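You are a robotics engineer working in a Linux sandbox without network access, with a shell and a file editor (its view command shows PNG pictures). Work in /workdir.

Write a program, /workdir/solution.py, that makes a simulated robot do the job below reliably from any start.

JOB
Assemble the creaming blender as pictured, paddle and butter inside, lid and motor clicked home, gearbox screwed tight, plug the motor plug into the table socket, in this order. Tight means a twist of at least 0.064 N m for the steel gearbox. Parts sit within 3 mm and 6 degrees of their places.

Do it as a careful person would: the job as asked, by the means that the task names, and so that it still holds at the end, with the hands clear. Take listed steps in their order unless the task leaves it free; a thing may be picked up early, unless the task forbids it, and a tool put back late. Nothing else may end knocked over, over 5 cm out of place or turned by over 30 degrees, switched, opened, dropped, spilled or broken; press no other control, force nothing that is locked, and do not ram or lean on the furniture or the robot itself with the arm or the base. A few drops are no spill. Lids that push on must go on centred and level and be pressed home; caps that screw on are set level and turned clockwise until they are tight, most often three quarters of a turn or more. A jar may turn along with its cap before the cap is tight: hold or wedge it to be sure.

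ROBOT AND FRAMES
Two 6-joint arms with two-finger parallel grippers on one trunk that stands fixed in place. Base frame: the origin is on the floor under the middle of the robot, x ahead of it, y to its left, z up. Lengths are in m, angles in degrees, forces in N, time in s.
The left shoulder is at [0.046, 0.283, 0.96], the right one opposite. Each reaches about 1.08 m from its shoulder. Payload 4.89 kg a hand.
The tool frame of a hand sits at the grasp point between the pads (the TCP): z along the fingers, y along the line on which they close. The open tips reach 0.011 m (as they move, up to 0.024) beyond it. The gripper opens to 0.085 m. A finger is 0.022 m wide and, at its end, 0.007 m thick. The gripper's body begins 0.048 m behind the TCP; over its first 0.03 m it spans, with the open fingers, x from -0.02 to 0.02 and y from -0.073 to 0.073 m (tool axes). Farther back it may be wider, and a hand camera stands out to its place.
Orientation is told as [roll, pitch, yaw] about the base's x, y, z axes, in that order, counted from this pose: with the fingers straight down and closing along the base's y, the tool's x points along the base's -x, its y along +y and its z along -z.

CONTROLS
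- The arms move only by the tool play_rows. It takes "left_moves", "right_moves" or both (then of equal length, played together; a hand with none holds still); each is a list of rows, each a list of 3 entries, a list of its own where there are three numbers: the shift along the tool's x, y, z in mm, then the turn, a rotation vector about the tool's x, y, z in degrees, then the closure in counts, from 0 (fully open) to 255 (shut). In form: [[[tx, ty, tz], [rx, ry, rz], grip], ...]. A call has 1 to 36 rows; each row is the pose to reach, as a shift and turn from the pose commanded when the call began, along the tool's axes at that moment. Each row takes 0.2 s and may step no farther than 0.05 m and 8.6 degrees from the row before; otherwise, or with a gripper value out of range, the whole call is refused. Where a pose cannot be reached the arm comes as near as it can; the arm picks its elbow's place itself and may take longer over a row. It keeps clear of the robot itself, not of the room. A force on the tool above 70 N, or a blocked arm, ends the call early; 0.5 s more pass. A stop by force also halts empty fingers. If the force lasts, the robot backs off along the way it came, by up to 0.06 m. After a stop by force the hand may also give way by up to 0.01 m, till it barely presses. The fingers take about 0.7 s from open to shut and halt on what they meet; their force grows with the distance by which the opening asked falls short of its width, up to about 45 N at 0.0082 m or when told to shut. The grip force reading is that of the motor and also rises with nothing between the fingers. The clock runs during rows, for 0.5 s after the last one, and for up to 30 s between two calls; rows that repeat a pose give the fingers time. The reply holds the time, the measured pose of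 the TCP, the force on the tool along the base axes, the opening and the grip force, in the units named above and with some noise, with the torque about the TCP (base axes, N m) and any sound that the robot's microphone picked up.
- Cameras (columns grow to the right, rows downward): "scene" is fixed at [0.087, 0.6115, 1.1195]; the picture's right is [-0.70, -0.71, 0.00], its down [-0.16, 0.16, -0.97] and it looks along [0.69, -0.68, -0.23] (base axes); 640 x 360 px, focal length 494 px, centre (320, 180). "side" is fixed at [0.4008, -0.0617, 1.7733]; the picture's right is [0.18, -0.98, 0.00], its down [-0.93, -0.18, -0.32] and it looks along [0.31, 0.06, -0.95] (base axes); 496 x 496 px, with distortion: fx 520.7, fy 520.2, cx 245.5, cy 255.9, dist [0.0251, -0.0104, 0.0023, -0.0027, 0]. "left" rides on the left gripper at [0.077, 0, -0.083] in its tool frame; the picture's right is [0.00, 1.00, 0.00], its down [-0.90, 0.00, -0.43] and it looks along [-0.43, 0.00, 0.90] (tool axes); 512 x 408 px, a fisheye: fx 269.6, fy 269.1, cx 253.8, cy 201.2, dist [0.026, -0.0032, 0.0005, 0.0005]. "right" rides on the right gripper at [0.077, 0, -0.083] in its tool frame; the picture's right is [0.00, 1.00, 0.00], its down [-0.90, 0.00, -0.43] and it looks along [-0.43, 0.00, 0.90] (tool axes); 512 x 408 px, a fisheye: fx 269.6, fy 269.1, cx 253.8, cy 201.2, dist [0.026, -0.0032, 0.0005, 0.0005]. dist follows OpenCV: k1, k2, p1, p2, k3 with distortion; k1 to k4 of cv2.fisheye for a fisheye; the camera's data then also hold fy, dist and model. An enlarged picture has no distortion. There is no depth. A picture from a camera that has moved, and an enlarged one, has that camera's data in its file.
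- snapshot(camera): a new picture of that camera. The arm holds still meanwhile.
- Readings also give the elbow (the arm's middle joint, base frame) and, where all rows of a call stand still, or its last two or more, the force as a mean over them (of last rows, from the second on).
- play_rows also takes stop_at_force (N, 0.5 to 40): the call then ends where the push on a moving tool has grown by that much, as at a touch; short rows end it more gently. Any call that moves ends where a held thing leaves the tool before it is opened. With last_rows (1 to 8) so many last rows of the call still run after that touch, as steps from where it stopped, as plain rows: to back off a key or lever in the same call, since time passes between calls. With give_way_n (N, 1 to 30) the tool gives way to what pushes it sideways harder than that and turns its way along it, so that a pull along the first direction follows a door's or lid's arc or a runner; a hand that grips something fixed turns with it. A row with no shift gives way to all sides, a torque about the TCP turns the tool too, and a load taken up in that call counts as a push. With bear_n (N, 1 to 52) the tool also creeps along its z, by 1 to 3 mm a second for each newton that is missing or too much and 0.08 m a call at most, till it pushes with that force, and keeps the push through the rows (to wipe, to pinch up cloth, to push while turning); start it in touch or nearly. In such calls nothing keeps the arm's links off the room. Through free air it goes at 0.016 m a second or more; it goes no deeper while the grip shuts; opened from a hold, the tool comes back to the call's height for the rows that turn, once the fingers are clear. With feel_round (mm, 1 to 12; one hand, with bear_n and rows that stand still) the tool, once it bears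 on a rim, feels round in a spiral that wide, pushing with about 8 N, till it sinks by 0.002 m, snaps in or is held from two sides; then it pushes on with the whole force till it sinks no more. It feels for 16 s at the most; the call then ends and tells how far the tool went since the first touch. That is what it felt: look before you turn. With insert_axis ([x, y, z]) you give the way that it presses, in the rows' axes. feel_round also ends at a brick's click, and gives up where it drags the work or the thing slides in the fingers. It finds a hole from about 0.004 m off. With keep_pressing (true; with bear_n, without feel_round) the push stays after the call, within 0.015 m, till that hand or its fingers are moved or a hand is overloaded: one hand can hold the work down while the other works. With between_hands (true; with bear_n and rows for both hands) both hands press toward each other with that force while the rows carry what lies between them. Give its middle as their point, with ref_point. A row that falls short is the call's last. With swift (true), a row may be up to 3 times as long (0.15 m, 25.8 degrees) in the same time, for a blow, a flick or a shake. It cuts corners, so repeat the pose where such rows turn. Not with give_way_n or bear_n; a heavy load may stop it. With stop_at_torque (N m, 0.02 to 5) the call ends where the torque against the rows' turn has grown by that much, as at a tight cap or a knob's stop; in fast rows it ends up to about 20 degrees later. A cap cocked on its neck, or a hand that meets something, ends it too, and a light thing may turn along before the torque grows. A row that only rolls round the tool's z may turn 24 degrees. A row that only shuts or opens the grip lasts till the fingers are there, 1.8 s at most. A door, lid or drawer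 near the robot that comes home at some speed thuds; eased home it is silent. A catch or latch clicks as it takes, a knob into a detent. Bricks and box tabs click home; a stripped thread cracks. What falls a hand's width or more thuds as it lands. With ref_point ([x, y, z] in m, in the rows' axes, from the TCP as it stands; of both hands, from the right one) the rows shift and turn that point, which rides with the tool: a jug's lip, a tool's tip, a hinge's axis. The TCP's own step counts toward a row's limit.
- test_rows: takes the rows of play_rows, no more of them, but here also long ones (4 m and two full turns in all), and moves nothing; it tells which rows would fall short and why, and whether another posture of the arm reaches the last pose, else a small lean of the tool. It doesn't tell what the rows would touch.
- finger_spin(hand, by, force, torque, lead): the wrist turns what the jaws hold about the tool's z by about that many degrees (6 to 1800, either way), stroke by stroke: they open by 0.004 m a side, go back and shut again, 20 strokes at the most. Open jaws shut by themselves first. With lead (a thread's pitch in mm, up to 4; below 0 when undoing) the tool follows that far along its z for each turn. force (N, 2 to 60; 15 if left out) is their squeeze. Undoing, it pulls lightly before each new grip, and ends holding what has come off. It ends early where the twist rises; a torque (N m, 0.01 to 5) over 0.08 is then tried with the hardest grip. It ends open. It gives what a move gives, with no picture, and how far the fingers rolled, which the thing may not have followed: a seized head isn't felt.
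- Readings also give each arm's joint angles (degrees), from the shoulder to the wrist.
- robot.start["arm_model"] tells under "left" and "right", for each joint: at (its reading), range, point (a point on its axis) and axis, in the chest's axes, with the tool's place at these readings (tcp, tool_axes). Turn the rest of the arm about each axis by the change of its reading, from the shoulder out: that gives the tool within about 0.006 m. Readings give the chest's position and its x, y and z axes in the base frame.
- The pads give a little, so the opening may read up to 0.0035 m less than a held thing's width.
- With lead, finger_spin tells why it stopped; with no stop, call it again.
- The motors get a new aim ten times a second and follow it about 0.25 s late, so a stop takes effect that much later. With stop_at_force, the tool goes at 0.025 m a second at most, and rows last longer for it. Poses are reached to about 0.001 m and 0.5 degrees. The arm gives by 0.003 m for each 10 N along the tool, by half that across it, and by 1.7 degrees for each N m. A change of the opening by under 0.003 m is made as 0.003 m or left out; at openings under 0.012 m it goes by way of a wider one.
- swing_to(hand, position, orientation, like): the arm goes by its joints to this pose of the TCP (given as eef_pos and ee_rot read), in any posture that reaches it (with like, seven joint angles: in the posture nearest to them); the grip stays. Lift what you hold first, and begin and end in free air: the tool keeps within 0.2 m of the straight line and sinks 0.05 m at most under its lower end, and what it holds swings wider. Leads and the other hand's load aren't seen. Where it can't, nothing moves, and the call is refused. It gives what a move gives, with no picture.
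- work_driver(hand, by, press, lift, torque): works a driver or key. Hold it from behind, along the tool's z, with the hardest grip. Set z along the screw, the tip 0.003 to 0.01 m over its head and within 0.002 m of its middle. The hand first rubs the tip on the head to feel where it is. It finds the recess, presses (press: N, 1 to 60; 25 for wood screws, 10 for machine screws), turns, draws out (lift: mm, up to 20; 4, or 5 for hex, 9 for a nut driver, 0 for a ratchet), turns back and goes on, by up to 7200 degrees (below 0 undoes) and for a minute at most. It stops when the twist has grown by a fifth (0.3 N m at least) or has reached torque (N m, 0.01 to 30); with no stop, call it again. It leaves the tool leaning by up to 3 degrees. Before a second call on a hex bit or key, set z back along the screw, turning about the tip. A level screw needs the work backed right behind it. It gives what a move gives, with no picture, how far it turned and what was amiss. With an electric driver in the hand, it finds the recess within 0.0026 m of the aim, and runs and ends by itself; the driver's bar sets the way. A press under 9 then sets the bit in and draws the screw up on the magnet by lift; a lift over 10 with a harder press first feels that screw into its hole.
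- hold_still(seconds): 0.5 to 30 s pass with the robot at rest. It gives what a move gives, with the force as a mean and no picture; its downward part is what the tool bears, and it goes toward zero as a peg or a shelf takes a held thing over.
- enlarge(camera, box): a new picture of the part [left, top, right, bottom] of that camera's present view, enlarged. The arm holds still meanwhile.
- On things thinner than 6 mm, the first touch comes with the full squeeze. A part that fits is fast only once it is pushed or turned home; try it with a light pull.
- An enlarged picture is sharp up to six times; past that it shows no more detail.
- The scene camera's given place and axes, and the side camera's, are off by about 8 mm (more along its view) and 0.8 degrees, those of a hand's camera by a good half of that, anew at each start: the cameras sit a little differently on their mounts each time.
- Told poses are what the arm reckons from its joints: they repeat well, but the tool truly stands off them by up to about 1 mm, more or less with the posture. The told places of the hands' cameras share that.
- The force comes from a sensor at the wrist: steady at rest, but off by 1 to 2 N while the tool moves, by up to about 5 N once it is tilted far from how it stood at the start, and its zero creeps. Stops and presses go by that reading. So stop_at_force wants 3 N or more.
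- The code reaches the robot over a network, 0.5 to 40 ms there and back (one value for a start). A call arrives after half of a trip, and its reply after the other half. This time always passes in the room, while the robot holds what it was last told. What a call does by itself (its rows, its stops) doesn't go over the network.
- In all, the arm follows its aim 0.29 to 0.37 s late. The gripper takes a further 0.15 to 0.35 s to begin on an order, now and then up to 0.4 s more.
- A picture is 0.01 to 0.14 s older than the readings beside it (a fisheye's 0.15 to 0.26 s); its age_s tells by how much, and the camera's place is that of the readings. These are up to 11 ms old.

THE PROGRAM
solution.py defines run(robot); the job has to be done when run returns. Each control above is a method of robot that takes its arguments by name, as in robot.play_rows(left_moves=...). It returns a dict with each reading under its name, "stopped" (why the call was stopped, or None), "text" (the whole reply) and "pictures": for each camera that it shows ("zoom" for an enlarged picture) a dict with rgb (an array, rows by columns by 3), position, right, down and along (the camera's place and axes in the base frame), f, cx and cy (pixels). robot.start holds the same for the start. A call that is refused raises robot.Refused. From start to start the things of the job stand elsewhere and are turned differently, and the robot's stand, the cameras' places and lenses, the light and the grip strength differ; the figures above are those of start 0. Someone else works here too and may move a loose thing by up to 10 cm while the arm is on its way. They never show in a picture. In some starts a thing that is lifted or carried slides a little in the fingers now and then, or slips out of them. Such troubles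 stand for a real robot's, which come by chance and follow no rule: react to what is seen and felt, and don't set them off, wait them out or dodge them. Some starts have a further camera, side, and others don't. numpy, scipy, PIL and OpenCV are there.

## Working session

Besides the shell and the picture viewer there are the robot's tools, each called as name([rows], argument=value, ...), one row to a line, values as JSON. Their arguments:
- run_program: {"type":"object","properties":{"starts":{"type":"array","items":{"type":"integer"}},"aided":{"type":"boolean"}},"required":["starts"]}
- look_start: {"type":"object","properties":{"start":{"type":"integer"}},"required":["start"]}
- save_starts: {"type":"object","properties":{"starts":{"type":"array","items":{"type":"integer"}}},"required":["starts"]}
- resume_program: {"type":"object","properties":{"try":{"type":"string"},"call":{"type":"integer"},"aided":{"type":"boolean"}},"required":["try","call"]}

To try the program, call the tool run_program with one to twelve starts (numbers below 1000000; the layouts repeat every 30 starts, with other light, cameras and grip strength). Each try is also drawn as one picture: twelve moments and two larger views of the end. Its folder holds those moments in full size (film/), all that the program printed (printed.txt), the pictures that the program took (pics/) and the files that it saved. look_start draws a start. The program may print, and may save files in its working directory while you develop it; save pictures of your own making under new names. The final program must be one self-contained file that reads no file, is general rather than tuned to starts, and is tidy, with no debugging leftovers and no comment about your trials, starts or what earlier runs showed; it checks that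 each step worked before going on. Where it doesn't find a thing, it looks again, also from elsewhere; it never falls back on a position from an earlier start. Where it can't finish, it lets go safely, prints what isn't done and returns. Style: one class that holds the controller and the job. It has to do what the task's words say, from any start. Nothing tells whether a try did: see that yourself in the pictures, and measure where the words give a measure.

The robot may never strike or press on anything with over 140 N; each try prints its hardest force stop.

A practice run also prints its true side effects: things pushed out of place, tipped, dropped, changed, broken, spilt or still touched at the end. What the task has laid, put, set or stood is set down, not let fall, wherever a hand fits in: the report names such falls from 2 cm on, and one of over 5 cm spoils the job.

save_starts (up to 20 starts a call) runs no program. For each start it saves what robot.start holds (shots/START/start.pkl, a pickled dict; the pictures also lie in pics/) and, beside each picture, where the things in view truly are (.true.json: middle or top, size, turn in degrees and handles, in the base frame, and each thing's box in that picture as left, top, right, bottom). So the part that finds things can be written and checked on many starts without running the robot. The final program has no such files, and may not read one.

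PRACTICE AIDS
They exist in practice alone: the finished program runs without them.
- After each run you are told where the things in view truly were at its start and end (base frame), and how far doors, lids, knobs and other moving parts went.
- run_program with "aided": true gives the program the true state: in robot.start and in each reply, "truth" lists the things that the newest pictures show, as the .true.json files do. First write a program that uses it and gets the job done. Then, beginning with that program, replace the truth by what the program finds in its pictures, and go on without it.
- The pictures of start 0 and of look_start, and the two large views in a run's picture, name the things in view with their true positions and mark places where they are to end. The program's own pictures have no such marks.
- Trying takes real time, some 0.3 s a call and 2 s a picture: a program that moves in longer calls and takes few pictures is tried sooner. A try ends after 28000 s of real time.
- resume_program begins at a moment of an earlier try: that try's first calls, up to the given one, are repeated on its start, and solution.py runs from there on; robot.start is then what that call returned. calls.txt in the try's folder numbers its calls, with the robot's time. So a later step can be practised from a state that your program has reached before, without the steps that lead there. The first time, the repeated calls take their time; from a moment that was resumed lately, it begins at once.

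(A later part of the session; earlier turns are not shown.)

```bash
cd /workdir; cat dev/p1_geo.py dev/p2_parts.py
```

```text
"""Assembles the creaming blender and plugs it in.

Both hand cameras survey the table and are calibrated on the way. The parts are found by fitting their
outlines to the pictures. Each part is then taken with a grip that is planned for reach and clearance,
measured in the hand, set in place by touch and checked. Poses are 4 x 4 matrices in the base frame.
"""
from collections import namedtuple

import cv2
import numpy as np
from scipy.optimize import least_squares
from scipy.spatial import ConvexHull, cKDTree
from scipy.spatial.distance import cdist
from scipy.spatial.transform import Rotation

X, Y, Z = np.eye(3)
MM = 0.001


# ---------------------------------------------------------------- poses

def unit(v):
    return v / np.linalg.norm(v, axis=-1, keepdims=True)


def pose(p=(0, 0, 0), R=np.eye(3)):
    p, R = np.asarray(p, float), np.asarray(R, float)
    T = np.zeros(np.broadcast_shapes(p.shape[:-1], R.shape[:-2]) + (4, 4))
    T[..., :3, :3], T[..., :3, 3], T[..., 3, 3] = R, p, 1
    return T


def spin(vector):
    """The turn about the origin by a rotation vector in degrees."""
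    vector = np.asarray(vector, float)
    R = Rotation.from_rotvec(vector.reshape(-1, 3), degrees=True).as_matrix()
    return pose(R=R.reshape(vector.shape + (3,)))


def turn(axis, degrees):
    return spin(np.multiply.outer(degrees, axis))


def rotvec(T):
    return Rotation.from_matrix(T[..., :3, :3]).as_rotvec(degrees=True)


def place(T):
    return T[..., :3, 3]


def apply(T, points):
    return points @ np.swapaxes(T[..., :3, :3], -1, -2) + place(T)[..., None, :]


def between(a, b):
    """The pose b as seen from the pose a."""
    return np.linalg.inv(a) @ b


def heading(v):
    return np.degrees(np.arctan2(v[..., 1], v[..., 0]))


def lean(T):
    """The angle of a pose's z axis from the vertical."""
    return np.degrees(np.arccos(np.clip(T[..., 2, 2], -1, 1)))


def gap(a, b):
    """The level distance between two poses."""
    return np.linalg.norm((place(a) - place(b))[..., :2], axis=-1)


def effort(path, step):
    """How many rows it takes to each pose of a path, at a step in metres and a turn to match."""
    moves = between(path[:-1], path[1:])
    rows = np.maximum(np.linalg.norm(place(moves), axis=1), np.linalg.norm(rotvec(moves), axis=1) / 190) / step
    return np.r_[0, np.cumsum(rows + 1e-9)]


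def spaced(path, count):
    """So many poses, evenly spread along a path after its first."""
    run = effort(path, 1)
    at = np.linspace(0, run[-1], count + 1)[1:]
    k = np.clip(np.searchsorted(run, at) - 1, 0, len(path) - 2)
    share, moves = ((at - run[k]) / np.diff(run)[k])[:, None], between(path[k], path[k + 1])
    return path[k] @ pose(place(moves) * share) @ spin(rotvec(moves) * share)


DOWN = turn(Y, 180)


# ---------------------------------------------------------------- the arms

def arm_geometry(model, chest):
    point, axis = np.array(model['point']), np.array(model['axis'])
    side = np.sign(axis[0, 2])
    link = lambda a, b: np.linalg.norm(np.cross(point[b] - point[a], axis[1]))
    return dict(base=point[0] + chest, side=side, upper=link(1, 3), fore=link(3, 4),
                offset=(point[6] - point[0]) @ axis[1], wrist=-side * (point[6] - point[5]) @ axis[5],
                tool=abs((model['tcp'] - point[5]) @ model['tool_axes'][2]),
                limits=np.delete(model['range'], 2, 0))


def joints(arm, T):
    """The six joint angles for tool poses, and the reach that is left over."""
    x, z = T[..., :3, 0], T[..., :3, 2]
    wrist = place(T) - arm['tool'] * z - arm['base']
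    across = np.clip(arm['offset'] / np.hypot(wrist[..., 0], wrist[..., 1]), -1, 1)
    swing = np.arctan2(wrist[..., 1], wrist[..., 0]) - np.arcsin(across)
    out = np.stack([np.cos(swing), np.sin(swing), 0 * swing], -1)
    normal = np.cross(Z, out)
    link = unit(np.cross(z, normal) + 1e-12)
    end = wrist - arm['wrist'] * link
    r, h, a, b = (end * out).sum(-1), end[..., 2], arm['upper'], arm['fore']
    elbow = np.arccos(np.clip((r * r + h * h - a * a - b * b) / (2 * a * b), -1, 1))
    shoulder = np.arctan2(r, h) - np.arctan2(b * np.sin(elbow), a + b * np.cos(elbow))
    pitch = np.pi / 2 + shoulder + elbow - np.arctan2((link * out).sum(-1), link[..., 2])
    yaw = np.arccos(np.clip(arm['side'] * (z * normal).sum(-1), -1, 1))
    roll = arm['side'] * np.arctan2((np.cross(x, link) * z).sum(-1), -(link * x).sum(-1))
    q = np.degrees(np.stack([arm['side'] * swing, shoulder, elbow, pitch, yaw, roll], -1))
    q[..., 3] = (q[..., 3] + 76) % 360 - 76
    return q, a + b - np.hypot(r, h)


def linkage(arm, q):
    """The tool poses for joint angles, and the corners of the arm from the elbow on."""
    swing, shoulder, elbow, pitch, yaw, roll = np.radians(np.moveaxis(q, -1, 0))[..., None]
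    out = np.cos(swing) * X + arm['side'] * np.sin(swing) * Y
    normal = np.cross(Z, out)
    along = lambda angle: np.sin(angle) * out + np.cos(angle) * Z
    bend = arm['base'] + arm['upper'] * along(shoulder)
    end = bend + arm['fore'] * along(shoulder + elbow)
    link = along(np.pi / 2 + shoulder + elbow - pitch)
    knee = end + arm['offset'] * normal
    wrist = knee + arm['wrist'] * link
    z = np.sin(yaw) * np.cross(normal, link) + arm['side'] * np.cos(yaw) * normal
    x = -link * np.cos(roll) + np.cross(link, z) * np.sin(arm['side'] * roll)
    T = pose(wrist + arm['tool'] * z, np.stack([x, np.cross(z, x), z], -1))
    return T, np.stack([bend, end, knee, wrist], -2)


def reaches(arm, T, slack=0.006):
    """Whether the arm takes tool poses with some reach and joint travel to spare, and its wrist well bent."""
    q, left = joints(arm, T)
    within = (q > arm['limits'][:, 0] + 6) & (q < arm['limits'][:, 1] - 6)
    return within.all(-1) & (left > slack) & (np.abs(q[..., 4] - 90) < 68)


# ---------------------------------------------------------------- the parts (sizes in mm)

def ring(radius, z, count=48):
    a = np.linspace(0, 2 * np.pi, count, endpoint=False)
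    return np.c_[radius * np.cos(a), radius * np.sin(a), np.full(count, float(z))] * MM


def square(half, z):
    side = np.c_[np.full(12, half), np.linspace(-0.8, 0.8, 12) * half, np.full(12, z)] * MM
    return apply(turn(Z, [0, 90, 180, 270]), side).reshape(-1, 3)


def turned(*profile):
    """The convex pieces of a round body, from its (radius, height) profile."""
    return [np.vstack([ring(*a), ring(*b)]) for a, b in zip(profile, profile[1:])]


def block(size, middle, radius):
    """A box with rounded edges."""
    k = np.arange(90) + 0.5
    h = 1 - k / 45
    ball = np.c_[np.sqrt(1 - h * h) * np.cos(2.4 * k), np.sqrt(1 - h * h) * np.sin(2.4 * k), h]
    corners = 2 * np.array(list(np.ndindex(2, 2, 2))) - 1
    points = [c * (np.array(size) / 2 - radius) + radius * np.vstack([ball[(ball * c > 0).all(1)], np.diag(c)])
              for c in corners]
    return (np.vstack(points) + middle) * MM


def along_x(points, y, z):
    return apply(pose([0, y * MM, z * MM]) @ turn(Y, 90), points)


def shape(solids=(), sign=0, marks=(), bands=()):
    """Convex pieces, circles on a face and circles round a side. A sign tells a bright (1) from a dark (-1) inside."""
    return dict(solids=list(solids), sign=sign, marks=list(marks), bands=list(bands),
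                middle=np.vstack(list(solids) + [mark for mark, _ in marks]).mean(0))


def pad(y):
    """The dark face of an open finger, in the tool's frame."""
    corners = [apply(pose(np.multiply([x, y + side, 7], MM)) @ turn(X, 90), ring(4, 0, 16))
               for x in (-7, 7) for side in (-0.6, 0.6)]
    return np.vstack(corners + [block((22, 0, 0), (0, y, -26.5), 0)])


SHAPES = dict(
    pads=shape([pad(-43.45), pad(43.45)], -1),
    tub=shape(marks=[(ring(62.3, 85, 72), 1), (ring(58.7, 85, 72), -1)]),
    paddle=shape(turned((11, 0), (12, 1), (12, 5), (8, 18), (8, 67), (4.5, 71), (4.5, 87.5), (2.5, 92))
                 + [block((44, 4, 18), (x, 0, 11), 1.4) for x in (-30, 30)], 0, [(ring(8, 67, 24), 0)]),
    butter=shape([block((26, 26, 26), (0, 0, 13), 2)], 1, [(square(12.4, 25.4), 0)]),
    lid=shape(turned((66.4, 0), (66.5, 11.5), (64.3, 14)) + turned((21, 14), (21, 32.5), (19.6, 34)),
              marks=[(ring(5.5, 34, 32), -1), (ring(19.6, 34), 0), (ring(62.6, 0)[::-1], -1), (ring(12.3, 10, 24)[::-1], 0)]),
    gearbox=shape(turned((25.8, 0), (26.5, 4), (26.7, 17), (25.1, 44), (24, 46)),
                  marks=[(ring(24, 46), 0), (ring(16.5, 46), 0), (ring(14.5, 44), 0),
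                         (ring(25.8, 0)[::-1], 0), (ring(23, 0)[::-1], 0)], bands=[ring(26.6, 4.2), ring(26.6, 17)]),
    motor=shape(turned((12, 0), (13.8, 2), (13.8, 15)) + turned((6, 174), (4, 188))
                + turned((22.6, 15), (25.5, 27), (27, 55), (26, 87), (22.4, 120.5), (22.2, 147), (23.5, 161), (19, 174)),
                bands=[ring(22.2, 147.3), ring(22.6, 15)]),
    plug=shape([block((34, 36, 18), (0, 0, 9), 5), along_x(turned((4, -29), (6, -17))[0], 0, 9)]
               + [along_x(pin, y, 9) for y in (-9.5, 9.5) for pin in turned((2, 17), (2, 35), (1, 36))]),
    socket=shape([block((9.4, 84, 84), (4.7, 0, 44), 3), block((51, 92.4, 86), (35.5, 0, 43), 4.5)], 1,
                 [(along_x(ring(2.7, 0, 20), y, 44)[::-1], -1) for y in (-9.5, 9.5)]
                 + [(along_x(ring(r, 0, 36), 0, 44)[::-1], sign) for r, sign in ((24.2, 1), (25.3, -1))]),
    holder=shape(turned((45, 0), (45, 6), (30, 20)), marks=[(ring(30, 20), 0)]),
)

def rest(x, z, pitch, roll=0):
    return pose([x * MM, 0, z * MM]) @ turn(Y, pitch) @ turn(Z, roll)


# The ways a part rests on the table: its pose, the heights at which its outline is sharp, the turn to search.
RESTS = dict(
    tub=[(pose(), [85], 0)],
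    socket=[(pose(), [85], 180)],
    holder=[(pose(), [10], 0)],
    lid=[(pose(), [10], 0), (rest(0, 34, 180), [30], 0)],
    gearbox=[(pose(), [46], 0), (rest(0, 46, 180), [46], 0), (rest(-23, 27.5, 93), [26, 46], 360)],
    motor=[(rest(0, 4, 0), [165], 0), (rest(-94, 29, 92, 180), [25], 360)],
    plug=[(pose(), [10], 360)],
    paddle=[(pose(), [3, 20, 65], 180), (rest(-30, 12.3, 93.7, 90), [10], 360)],
    butter=[(rest(0, 3, 0), [25], 90)],
)

# The height of each part's foot over the tub's when it is home.
SEATS = dict(tub=0, paddle=6 * MM, butter=6 * MM, lid=75 * MM, gearbox=89 * MM, motor=120 * MM)
BESIDE_BLADES = turn(Z, [90, -90]) @ pose(28 * MM * X)  # the cubes' places, seen from the paddle
PLUGGED = pose([-17 * MM, 0, 35.5 * MM])  # the plug's place, seen from the socket


def skin(solids, spacing=4 * MM):
    """Points spread over the surface of convex pieces."""
    points = []
    for solid in solids:
        for a, b, c in solid[ConvexHull(solid, qhull_options='QJ').simplices]:
            n = int(np.linalg.norm([b - a, c - a, c - b], axis=1).max() / spacing * 1.5) + 2
            u, v = np.array(np.triu_indices(n)) / (n - 1)
            points.append(a + np.outer(u, b - c) + np.outer(v, c - a))
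    points = np.vstack(points)
    return points[np.unique(np.round(points / spacing), axis=0, return_index=True)[1]]


SKINS = {kind: skin(SHAPES[kind]['solids']) for kind in RESTS if kind != 'tub'}
SKINS['tub'] = np.vstack([ring(r, z, 96) for z in range(5, 86, 4) for r in (59, 62)])


# ---------------------------------------------------------------- the hand

OPEN = 85 * MM


def tip(opening):
    """How far the fingertips reach beyond the grasp point."""
    return np.sqrt(0.0575 ** 2 - (opening / 2 - 0.0055) ** 2) - 0.033


def hand_balls(opening):
    """The hand as balls (x, y, z, radius) in the tool's frame."""
    y, z = opening / MM / 2, tip(opening) / MM
    chain = lambda a, b, count, xs, radius: [(x, side * v, w, radius) for v, w in np.linspace(a, b, count)
                                             for x in xs for side in (-1, 1)]
    return MM * np.array(
        chain((y + 3.7, z - 4), (y + 3.7, z - 34), 5, (-7, 0, 7), 4)
        + chain((y + 5, z - 18), (y + 10, z - 44), 3, (-3, 3), 6)
        + chain((y + 22, z - 53), (56, -76), 3, (-6, 6), 8)
        + chain((y + 7, z - 47), (16, -72), 3, (-12, 0, 12), 7.5)
        + chain((12, -58), (28, -70), 2, (-10, 10), 10)
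        + [(0, 0, z, 38) for z in (-108, -130, -155)] + [(0, 0, z, 45) for z in (-190, -242)]
        + [(-40, -12, -107, 19), (-40, 12, -107, 19), (82, 0, -97, 23), (55, 0, -115, 12)])


def grips(point, beyond, width, tilts, rise=True):
    """Tool poses that close along y on a part, the tips a little beyond a point, leaning by each of the tilts.

    With rise, the point is the lowest that a fingertip may come to.
    """
    tilts = np.array(tilts, float)
    angle = np.radians(tilts)
    lift = rise * (beyond * np.cos(angle) + 9 * np.abs(np.sin(angle)))
    return (pose((point + np.outer(lift, Z)) * MM) @ turn(Y, -tilts) @ DOWN
            @ pose([0, 0, beyond * MM - tip(width * MM)]))


ROUND = turn(Z, np.arange(0, 360, 10))
LEANS = [0, 10, -10, 20, -20, 30, -30, 40, -40]
FLIP = turn(Z, 180)
ALONG_MOTOR = pose([0, 0, 80 * MM]) @ turn(Y, 90)
ROCKED = pose(9 * MM * Z) @ turn(X, [0, 12, -12]) @ pose(-9 * MM * Z)

# The turns under which a part grips the same, its grips (best first), its width there and the opening to come with.
Grips = namedtuple('Grips', 'turns holds width opening')

# The grips in which the parts are put in their places.
FITTING = dict(
    tub=Grips(ROUND, grips((0, 60.5, 64), 12, 4, LEANS), 4 * MM, 30 * MM),
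    paddle=Grips(ROUND, np.vstack([grips((0, 0, z), 14, 16, LEANS) for z in (46, 54)]), 16 * MM, 40 * MM),
    butter=Grips(ROUND[::9], grips((-5, 0, 18), 0, 26, [0]) @ turn(Z, [0, 180]), 26 * MM, 38 * MM),
    lid=Grips(ROUND, grips((0, 0, 17), 8, 42, LEANS), 42 * MM, 60 * MM),
    gearbox=Grips(ROUND, grips((0, 0, 6), 12, 52, LEANS), 52 * MM, 68 * MM),
    motor=Grips(ROUND, ALONG_MOTOR @ grips((0, 0, 0), 14, 52, [30, 35, 25, 40, 20, 45, 15, 10, 5, 0], False) @ FLIP,
                52 * MM, 68 * MM),
    plug=Grips(ROCKED, grips((-2, 0, 3), 6, 36, [20, 15, 25, 30]), 36 * MM, 50 * MM),
)

# The grips for only moving a part that lies out of reach or hemmed in.
MOVING = dict(
    FITTING,
    butter=FITTING['butter']._replace(holds=grips((0, 0, 8), 4, 26, LEANS)),
    lid=FITTING['lid']._replace(holds=grips((0, 0, 17), 8, 42, LEANS + [50, -50])),
    gearbox=FITTING['gearbox']._replace(holds=grips((0, 0, 6), 10, 52, LEANS + [50, -50, 60, -60])),
    paddle=FITTING['paddle']._replace(holds=grips((0, 0, 40), 10, 16, LEANS + [50, -50, 60, -60])),
    motor=FITTING['motor']._replace(holds=(ALONG_MOTOR @ grips((0, 0, 0), 14, 52, [0, 15, -15, 30, -30, 45, -45], False)
                                           [:, None] @ turn(Z, [180, 0])).reshape(-1, 4, 4)),
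    plug=FITTING['plug']._replace(holds=(grips((-2, 0, 3), 6, 36, LEANS)[:, None] @ turn(Z, [0, 180])).reshape(-1, 4, 4)),
)

# The grips for picking up a part that has fallen over.
RIGHTING = dict(
    paddle=FITTING['paddle']._replace(holds=grips((0, 0, 34), 5, 16, [90, -90, 105, -105, 75, -75, 120, -120], False)),
    lid=Grips(ROUND, turn(Y, 180) @ grips((0, 64.5, -8), 4, 4, [0, 15, -15, 30, -30]), 4 * MM, 20 * MM),
    gearbox=FITTING['gearbox']._replace(holds=grips((0, 0, 16), 8, 52, np.arange(180, -180, -15), False)),
)

# The poses of the shut hand for a push along x, the fingertips at the origin.
PUSHES = (spin([(a, b, 0) for a in (0, 18, -18, 36, -36) for b in (0, 18, -18, 36)])[:, None]
          @ ROUND[::9] @ DOWN @ pose(-tip(0) * Z)).reshape(-1, 4, 4)
```

```bash
cd /workdir; cat dev/p3_see.py
```

```text
# ---------------------------------------------------------------- seeing

def camera_pose(picture):
    return pose(picture['position'], np.transpose([picture[k] for k in ('right', 'down', 'along')]))


def project(picture, points):
    """The pixels (as array indices) at which points show."""
    v = (points - place(picture['eye'])) @ picture['eye'][:3, :3]
    r = np.hypot(v[..., 0], v[..., 1]) + 1e-12
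    if picture.get('model') == 'fisheye':
        angle = np.arctan2(r, v[..., 2])
        scale = angle * np.polyval([*picture['dist'][::-1], 1], angle ** 2) / r
    else:
        scale = 1 / np.maximum(v[..., 2], 1e-3)
    focal = np.array([picture['f'], picture.get('fy', picture['f'])])
    return v[..., :2] * scale[..., None] * focal + [picture['cx'] - 0.5, picture['cy'] - 0.5]


def rays(picture, pixels):
    """The directions of a fisheye's pixels in the camera's own axes."""
    xy = (pixels + 0.5 - [picture['cx'], picture['cy']]) / [picture['f'], picture['fy']]
    angle = r = np.linalg.norm(xy, axis=1) + 1e-12
    for _ in range(6):
        angle = r / np.polyval([*picture['dist'][::-1], 1], angle ** 2)
    return np.c_[xy * (np.sin(angle) / r)[:, None], np.cos(angle)]


def sample(image, pixels, **border):
    return cv2.remap(image, pixels.astype(np.float32), None, cv2.INTER_LINEAR, **border)


def in_view(picture, points, cover=None):
    """Which points lie in the picture and behind none of the covering balls."""
    at = project(picture, points)
    seen = (at > 3).all(1) & (at < np.array(picture['rgb'].shape[1::-1]) - 4).all(1)
    if cover is not None:
        ways, balls = points - place(picture['eye']), cover[:, :3] - place(picture['eye'])
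        depth = unit(ways) @ balls.T
        seen &= ~(((balls ** 2).sum(1) - depth ** 2 < cover[:, 3] ** 2) & (depth > 0)
                  & (depth < np.linalg.norm(ways, axis=1)[:, None] + 2 * MM)).any(1)
    return seen


def outline(model, T, eye, count=140):
    """Points on the edges that a shape shows to an eye, with their outward directions and signs."""
    eye = apply(np.linalg.inv(T), eye[None])[0]
    found = [(np.zeros((0, 3)), np.zeros((0, 3)), np.zeros(0))]
    if model['solids']:
        look = unit(model['middle'] - eye)
        side = unit(np.cross(look, np.eye(3)[np.argmin(np.abs(look))]))
        plane = np.array([side, np.cross(look, side)])
        flat = lambda v: (v - eye) @ plane.T / ((v - eye) @ look)[:, None]
        hulls = []
        for solid in model['solids']:
            rim = solid[cv2.convexHull((flat(solid) * 1e3).astype(np.float32), returnPoints=False)[:, 0]]
            edge = np.roll(flat(rim), -1, 0) - flat(rim)
            length = np.linalg.norm(edge, axis=1) + 1e-12
            normal = np.c_[edge[:, 1], -edge[:, 0]] / length[:, None]
            hulls.append((rim, length, normal, (flat(rim) * normal).sum(1)))
        step = 2 * np.ptp(flat(np.vstack([hull[0] for hull in hulls])), axis=0).sum() / count
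        for i, (rim, length, normal, _) in enumerate(hulls):
            run = np.r_[0, np.cumsum(length)]
            at = np.arange(step / 2, run[-1], step)
            k = np.searchsorted(run, at) - 1
            edge = (np.roll(rim, -1, 0) - rim)[k]
            points = rim[k] + edge * ((at - run[k]) / length[k])[:, None]
            out = np.cross(edge, points - eye)
            out *= np.sign((out * (normal[k] @ plane)).sum(1))[:, None]
            bare = np.ones(len(k), bool)
            for j, (_, _, other, offset) in enumerate(hulls):
                bare &= (flat(points) @ other.T - offset).max(1) > (1e-4 if j < i else -1e-4) - (j == i)
                bare &= ((flat(points) + 1e-3 * normal[k]) @ other.T - offset).max(1) > 0
            found.append((points[bare], out[bare], np.full(bare.sum(), model['sign'])))
    for points, sign in model['marks']:
        out = np.cross(np.roll(points, -1, 0) - np.roll(points, 1, 0), points - eye)
        if (out * (points - points.mean(0))).sum() < 0:
            found.append((points, -out, np.full(len(points), sign)))
    for points in model['bands']:
        out = np.cross(np.roll(points, -1, 0) - np.roll(points, 1, 0), points - eye)
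        near = (unit(points - points.mean(0)) * unit(eye - points)).sum(1) > 0.3
        found.append((points[near], out[near], np.zeros(near.sum())))
    points, out, signs = map(np.concatenate, zip(*found))
    return apply(T, points), unit(out) @ T[:3, :3].T, signs


def edges(picture, points, out, signs, reach):
    """The five strongest edges across each outline point: their offsets and strengths, and a pixel's size."""
    pixel = 1.0 if picture.get('model') else 2.0
    if 'soft' not in picture:
        picture['soft'] = cv2.GaussianBlur(picture['rgb'].astype(np.float32), (0, 0), 0.6 * pixel)
    at = project(picture, points)
    way = (project(picture, points + out * MM) - at) / MM
    size = 1 / (np.linalg.norm(way, axis=1) + 1e-9)
    step = np.maximum(reach / 16, size * pixel / 2)[:, None]
    k = np.arange(-18, 19)
    line = at[:, None] + way[:, None] * (step * k)[..., None]
    aside = (np.c_[-way[:, 1], way[:, 0]] * size[:, None])[:, None]
    colour = sum(sample(picture['soft'], line + o * aside, borderMode=cv2.BORDER_REPLICATE)
                 for o in (-1.5, 0, 1.5)) / 3
    inner, outer = colour[:, :-2], colour[:, 2:]
    change = (inner - outer) / ((inner + outer).mean(2, keepdims=True) / 2 + 25)
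    strength = np.sqrt(change.mean(2) ** 2 + 4 * change.var(2)) * (signs[:, None] * change.mean(2) >= 0)
    a, b, c = strength[:, :-2], strength[:, 1:-1], strength[:, 2:]
    peak = b * ((b > a) & (b >= c))
    offset = (k[2:-2] + (peak > 0) * 0.5 * (a - c) / np.minimum(a - 2 * b + c, -1e-9)) * step
    best = np.argsort(-peak, 1)[:, :5]
    peak, offset = np.take_along_axis(peak, best, 1), np.take_along_axis(offset, best, 1)
    return offset, peak ** 2 / (peak ** 2 + 0.05 ** 2), size


def fit(model, T, pictures, spread, reach=0.008, count=140, axes=np.eye(4), cover=None):
    """Moves a shape onto its edges in the pictures. Returns its pose and the share of its outline that was found.

    spread holds how far it may be off, in mm and degrees, along and about the given axes.
    """
    spread = np.maximum(np.r_[np.multiply(spread[:3], MM), np.radians(spread[3:])], 1e-7)
    axes, moved, rng = axes[:3, :3], np.zeros(6), np.random.default_rng(0)
    while True:
        pivot, found = apply(T, model['middle'][None])[0], []
        for picture in pictures:
            points, out, signs = outline(model, T, place(picture['eye']), count)
            seen = in_view(picture, points, cover)
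            if seen.any():
                found.append((np.c_[out @ axes, np.cross(points - pivot, out) @ axes][seen],
                              *edges(picture, points[seen], out[seen], signs[seen], reach)))
        if sum(len(part[0]) for part in found) < 20:
            return T, 0.0
        slope, offset, weight, size = map(np.concatenate, zip(*found))
        blur = np.maximum(0.8 * size, max(reach / 6, 0.25 * MM))[:, None]
        match = lambda x: weight * np.exp(-0.5 * (((x @ slope.T)[..., None] - offset) / blur) ** 2)
        range_ = np.linalg.cholesky(np.linalg.inv(slope.T @ slope / len(slope) * (6 / reach) ** 2
                                                  + np.diag(spread ** -2)))
        x = np.zeros(6)
        for scale in (1.5, 0.75, 0.4):
            trials = x + np.vstack([np.zeros(6), rng.normal(size=(150, 6)) @ range_.T * scale])
            x = trials[np.argmax(match(trials).max(2).mean(1) - 0.01 * (((trials + moved) / spread) ** 2).sum(1))]
        for _ in range(8):
            score = match(x)
            aim, score = offset[np.arange(len(offset)), score.argmax(1)], score.max(1)
            pull = slope.T * score / blur[:, 0] ** 2 / len(slope)
            x = np.linalg.solve(pull @ slope + np.diag(0.03 / spread ** 2), pull @ aim - 0.03 * moved / spread ** 2)
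        moved += x
        T = pose(pivot + axes @ x[:3]) @ spin(np.degrees(axes @ x[3:])) @ pose(-pivot) @ T
        if reach < 0.002:
            return T, float(score.mean())
        reach /= 2


def matched_rays(pictures):
    """Pairs of rays that meet in the same spot of the room: the two pictures' numbers and the two rays."""
    features = []
    for picture in pictures:
        grey = cv2.cvtColor(picture['rgb'], cv2.COLOR_RGB2GRAY)
        finder = cv2.SIFT_create(contrastThreshold=0.012, enable_precise_upscale=True)
        spots, looks = finder.detectAndCompute(grey, beside_fingers(grey.shape).astype(np.uint8))
        small = np.array([spot.size < 9 for spot in spots])
        features.append((rays(picture, np.array([spot.pt for spot in spots])[small]),
                         np.sqrt(looks / looks.sum(1, keepdims=True))[small]))
    pairs = []
    for i, j in zip(*np.triu_indices(len(pictures), 1)):
        (a, a_looks), (b, b_looks), A, B = features[i], features[j], pictures[i]['eye'], pictures[j]['eye']
        planes = unit(np.cross(place(A) - place(B), a @ A[:3, :3].T))
        alike = a_looks @ b_looks.T * (np.abs(planes @ B[:3, :3] @ b.T) < 0.07)
        best = alike.argmax(1)
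        second, first = np.sqrt(np.maximum(2 - 2 * np.sort(alike, 1)[:, -2:], 0)).T
        good = (alike.argmax(0)[best] == np.arange(len(a))) & (first < 0.75 * second) & (first < 0.5)
        pairs.append((np.full(good.sum(), i), np.full(good.sum(), j), a[good], b[best[good]]))
    return map(np.concatenate, zip(*pairs))


def beside_fingers(size):
    """The part of a hand camera's picture that the open hand leaves free."""
    free = np.ones(size[:2], bool)
    free[235:, :180] = free[235:, -180:] = free[370:] = False
    return free


def calibrate(pictures):
    """How a hand camera truly sits against its told pose: the room gives its turn, its open fingers its place."""
    first = pictures[0]
    i, j, a, b = matched_rays(pictures)
    told = np.array([picture['eye'] for picture in pictures])

    def misses(mount):
        eyes = told @ mount
        u, v = np.einsum('nij,nj->ni', eyes[i, :3, :3], a), np.einsum('nij,nj->ni', eyes[j, :3, :3], b)
        m, n = np.cross(place(eyes[i]) - place(eyes[j]), u), np.cross(place(eyes[i]) - place(eyes[j]), v)
        return first['f'] * (m * v).sum(1) / np.sqrt((m * m + n * n).sum(1))

    def solve(mount, unknowns):
        x = np.zeros(unknowns)
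        for scale in (3, 1, 0.3):
            x = least_squares(lambda x: np.r_[misses(mount(x)), x / 20], x, loss='cauchy', f_scale=scale).x
        return mount(x)

    rough = solve(lambda x: pose(x[:3] * MM) @ spin(x[3:]), 6)
    fingers = dict(first, eye=first['eye'] @ rough, rgb=np.median([picture['rgb'] for picture in pictures], 0))
    pads, quality = fit(SHAPES['pads'], first['tool'], [fingers], (3, 3, 3, 0, 0, 0), 0.004)
    if quality < 0.4:
        return rough
    true, seen = place(between(first['eye'], first['tool'])), place(between(fingers['eye'], pads))
    return solve(lambda x: pose(true) @ spin(x) @ pose(-seen), 3)


GRID = 2 * MM
FIELD = np.stack(np.meshgrid(np.arange(0.46, 1.16, GRID), np.arange(-0.44, 0.56, GRID), indexing='ij'), -1)


def from_above(pictures, height):
    """Each picture's balanced log colours on the table's field at one height, NaN where it does not show."""
    points = np.dstack([FIELD, np.full(FIELD.shape[:2], height)])
    views = []
    for picture in pictures:
        if 'tones' not in picture:
            tones = np.log(picture['rgb'].astype(np.float32) + 4)
            tones[~beside_fingers(tones.shape)] = np.nan
            picture['tones'] = tones - np.nanmedian(sample(tones, project(picture, points[110:250, 130:360]),
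                                                           borderValue=[np.nan] * 3), (0, 1))
        views.append(sample(picture['tones'], project(picture, points), borderValue=[np.nan] * 3))
    return np.array(views)


def median(views):
    count = np.isfinite(views).sum(0, keepdims=True)
    return np.take_along_axis(np.sort(views, 0), np.vstack([(count - 1) // 2, count // 2]) % len(views), 0).mean(0)


def level(pictures, height):
    """The table's field from above, sharp at one height."""
    return median(from_above(pictures, height))


def relief(pictures, height):
    """How much more than usual the pictures disagree in their detail at one height, as they do where things stand."""
    detail = np.array([view - cv2.GaussianBlur(view, (0, 0), 3) for view in from_above(pictures, height)])
    spread = cv2.GaussianBlur(np.nan_to_num(median(np.abs(detail - median(detail)).mean(3)), nan=1), (0, 0), 3)
    return spread / np.percentile(spread[110:250, 130:360], 25)


def grain(image):
    """For each cell, how clearly an edge runs through it and which way, as a doubled angle."""
    slope = cv2.Sobel(image, cv2.CV_32F, 0, 1) / 8 + 1j * cv2.Sobel(image, cv2.CV_32F, 1, 0) / 8
    doubled = np.nan_to_num(slope.mean(2) ** 2 + 4 * ((slope - slope.mean(2, keepdims=True)) ** 2).mean(2))
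    doubled /= np.abs(doubled) + 0.04 ** 2
    return np.array([cv2.GaussianBlur(part.astype(np.float32), (0, 0), 0.8) for part in (doubled.real, doubled.imag)])


def likely_places(model, rest, edge_maps, span, allowed, count, known=None):
    """The best (score, x, y, yaw) matches of a shape's outline from above, with an edge map for each height.

    What matches in the known edge maps too counts less.
    """
    points, out, _ = outline(model, rest, np.array([0, 0, 0.8]), 200)
    layer = np.abs(points[:, 2:] / MM - list(edge_maps)).argmin(1)
    half = int(np.linalg.norm(points[:, :2], axis=1).max() / GRID) + 2

    def match(maps, yaw):
        spots, score = np.round(apply(turn(Z, yaw), points)[:, :2] / GRID).astype(int) + half, 0
        for k, edge_map in enumerate(maps.values()):
            stamp = np.zeros((2 * half + 1, 2 * half + 1), complex)
            np.add.at(stamp, tuple(spots[layer == k].T), np.exp(2j * np.radians(heading(out[layer == k]) + yaw)))
            for a, b in zip(edge_map, (stamp.real, stamp.imag)):
                score += cv2.filter2D(a, -1, b, borderType=cv2.BORDER_CONSTANT) / (layer == k).sum() / len(maps)
        return score

    best, best_yaw = np.full(allowed.shape, -1.0), np.zeros(allowed.shape)
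    for yaw in np.arange(-span / 2, span / 2 + 1, 100 / half):
        score = match(edge_maps, yaw) - (0.8 * np.maximum(match(known, yaw), 0) if known else 0)
        best_yaw[score > best] = yaw
        best = np.maximum(best, score)
    best[~allowed] = -1
    found = []
    while len(found) < count and best.max() > 0:
        cell = np.unravel_index(best.argmax(), best.shape)
        found.append((best[cell], *FIELD[cell], best_yaw[cell]))
        best[np.linalg.norm(FIELD - FIELD[cell], axis=2) < 0.015] = -1
    return found


def cells(points):
    """The indices of the field's cells under points."""
    index = np.round((points[..., :2] - FIELD[0, 0]) / GRID).astype(int)
    return tuple(np.moveaxis(np.clip(index, 0, np.array(FIELD.shape[:2]) - 1), -1, 0))


def around(T, radius):
    return np.linalg.norm(FIELD - place(T)[:2], axis=2) < radius


def disc(radius):
    return cv2.getStructuringElement(cv2.MORPH_ELLIPSE, (2 * int(radius / GRID) + 1,) * 2)


def footprint(points, margin):
    """The cells under a part, and up to a margin around it."""
    mask = cv2.fillConvexPoly(np.zeros(FIELD.shape[:2], np.uint8), cv2.convexHull(np.c_[cells(points)[::-1]]), 1)
    return cv2.dilate(mask, disc(margin)) > 0


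def patches(mask, width, area):
    """The parts of a mask that are at least so wide and so large, each as its cells' places."""
    count, labels = cv2.connectedComponents(cv2.morphologyEx(mask.astype(np.uint8), cv2.MORPH_OPEN, disc(width / 2)))
    return [FIELD[labels == k] for k in range(1, count) if (labels == k).sum() * GRID ** 2 > area]


def table_top(pictures, height):
    """Where the table is bare, in light or shade, and where it extends."""
    tones, flat = np.nan_to_num(level(pictures, height + 3 * MM), nan=-9), relief(pictures, height) < 1.7
    bare = (tones.std(2) < np.where(flat, 0.08, 0.06)) & (np.abs(tones.mean(2) + 0.05) < np.where(flat, 0.8, 0.3))
    extent = cv2.erode(footprint(np.vstack(patches(bare, 0.02, 0.01)), 0).astype(np.uint8), disc(0.008)) > 0
    return bare & extent, extent


def things(covered):
    """The corners of each large thing that covers a part of the table."""
    covered = cv2.morphologyEx(covered.astype(np.uint8), cv2.MORPH_CLOSE, disc(0.012))
    return [patch[ConvexHull(patch).vertices] for patch in patches(covered, 0.04, 0.004)]


def wall(corners, foot, back):
    """Points on a wall through some corners that leans back a little less than the boards with the pictures do."""
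    line = np.vstack([np.linspace(a, b, int(np.linalg.norm(a - b) / 0.008) + 2)
                      for a, b in zip(corners, np.roll(corners, 1, 0))])
    return np.vstack([np.c_[line, np.full(len(line), foot + z)] + 0.45 * z * back for z in np.arange(0, 0.2, 0.01)])


def bright_lines(tones, contrast):
    """The cells of a level picture through which a cord may run."""
    return cv2.morphologyEx(np.nan_to_num(tones.mean(2)), cv2.MORPH_TOPHAT, disc(0.008)) > contrast


def cord_near(pictures, tub):
    """Whether a cord runs over the tub's mouth."""
    return any(bright_lines(level(pictures, tub[2, 3] + height), 0.25)[around(tub, 0.05)].sum() > 25
               for height in (0.082, 0.09, 0.098))
```

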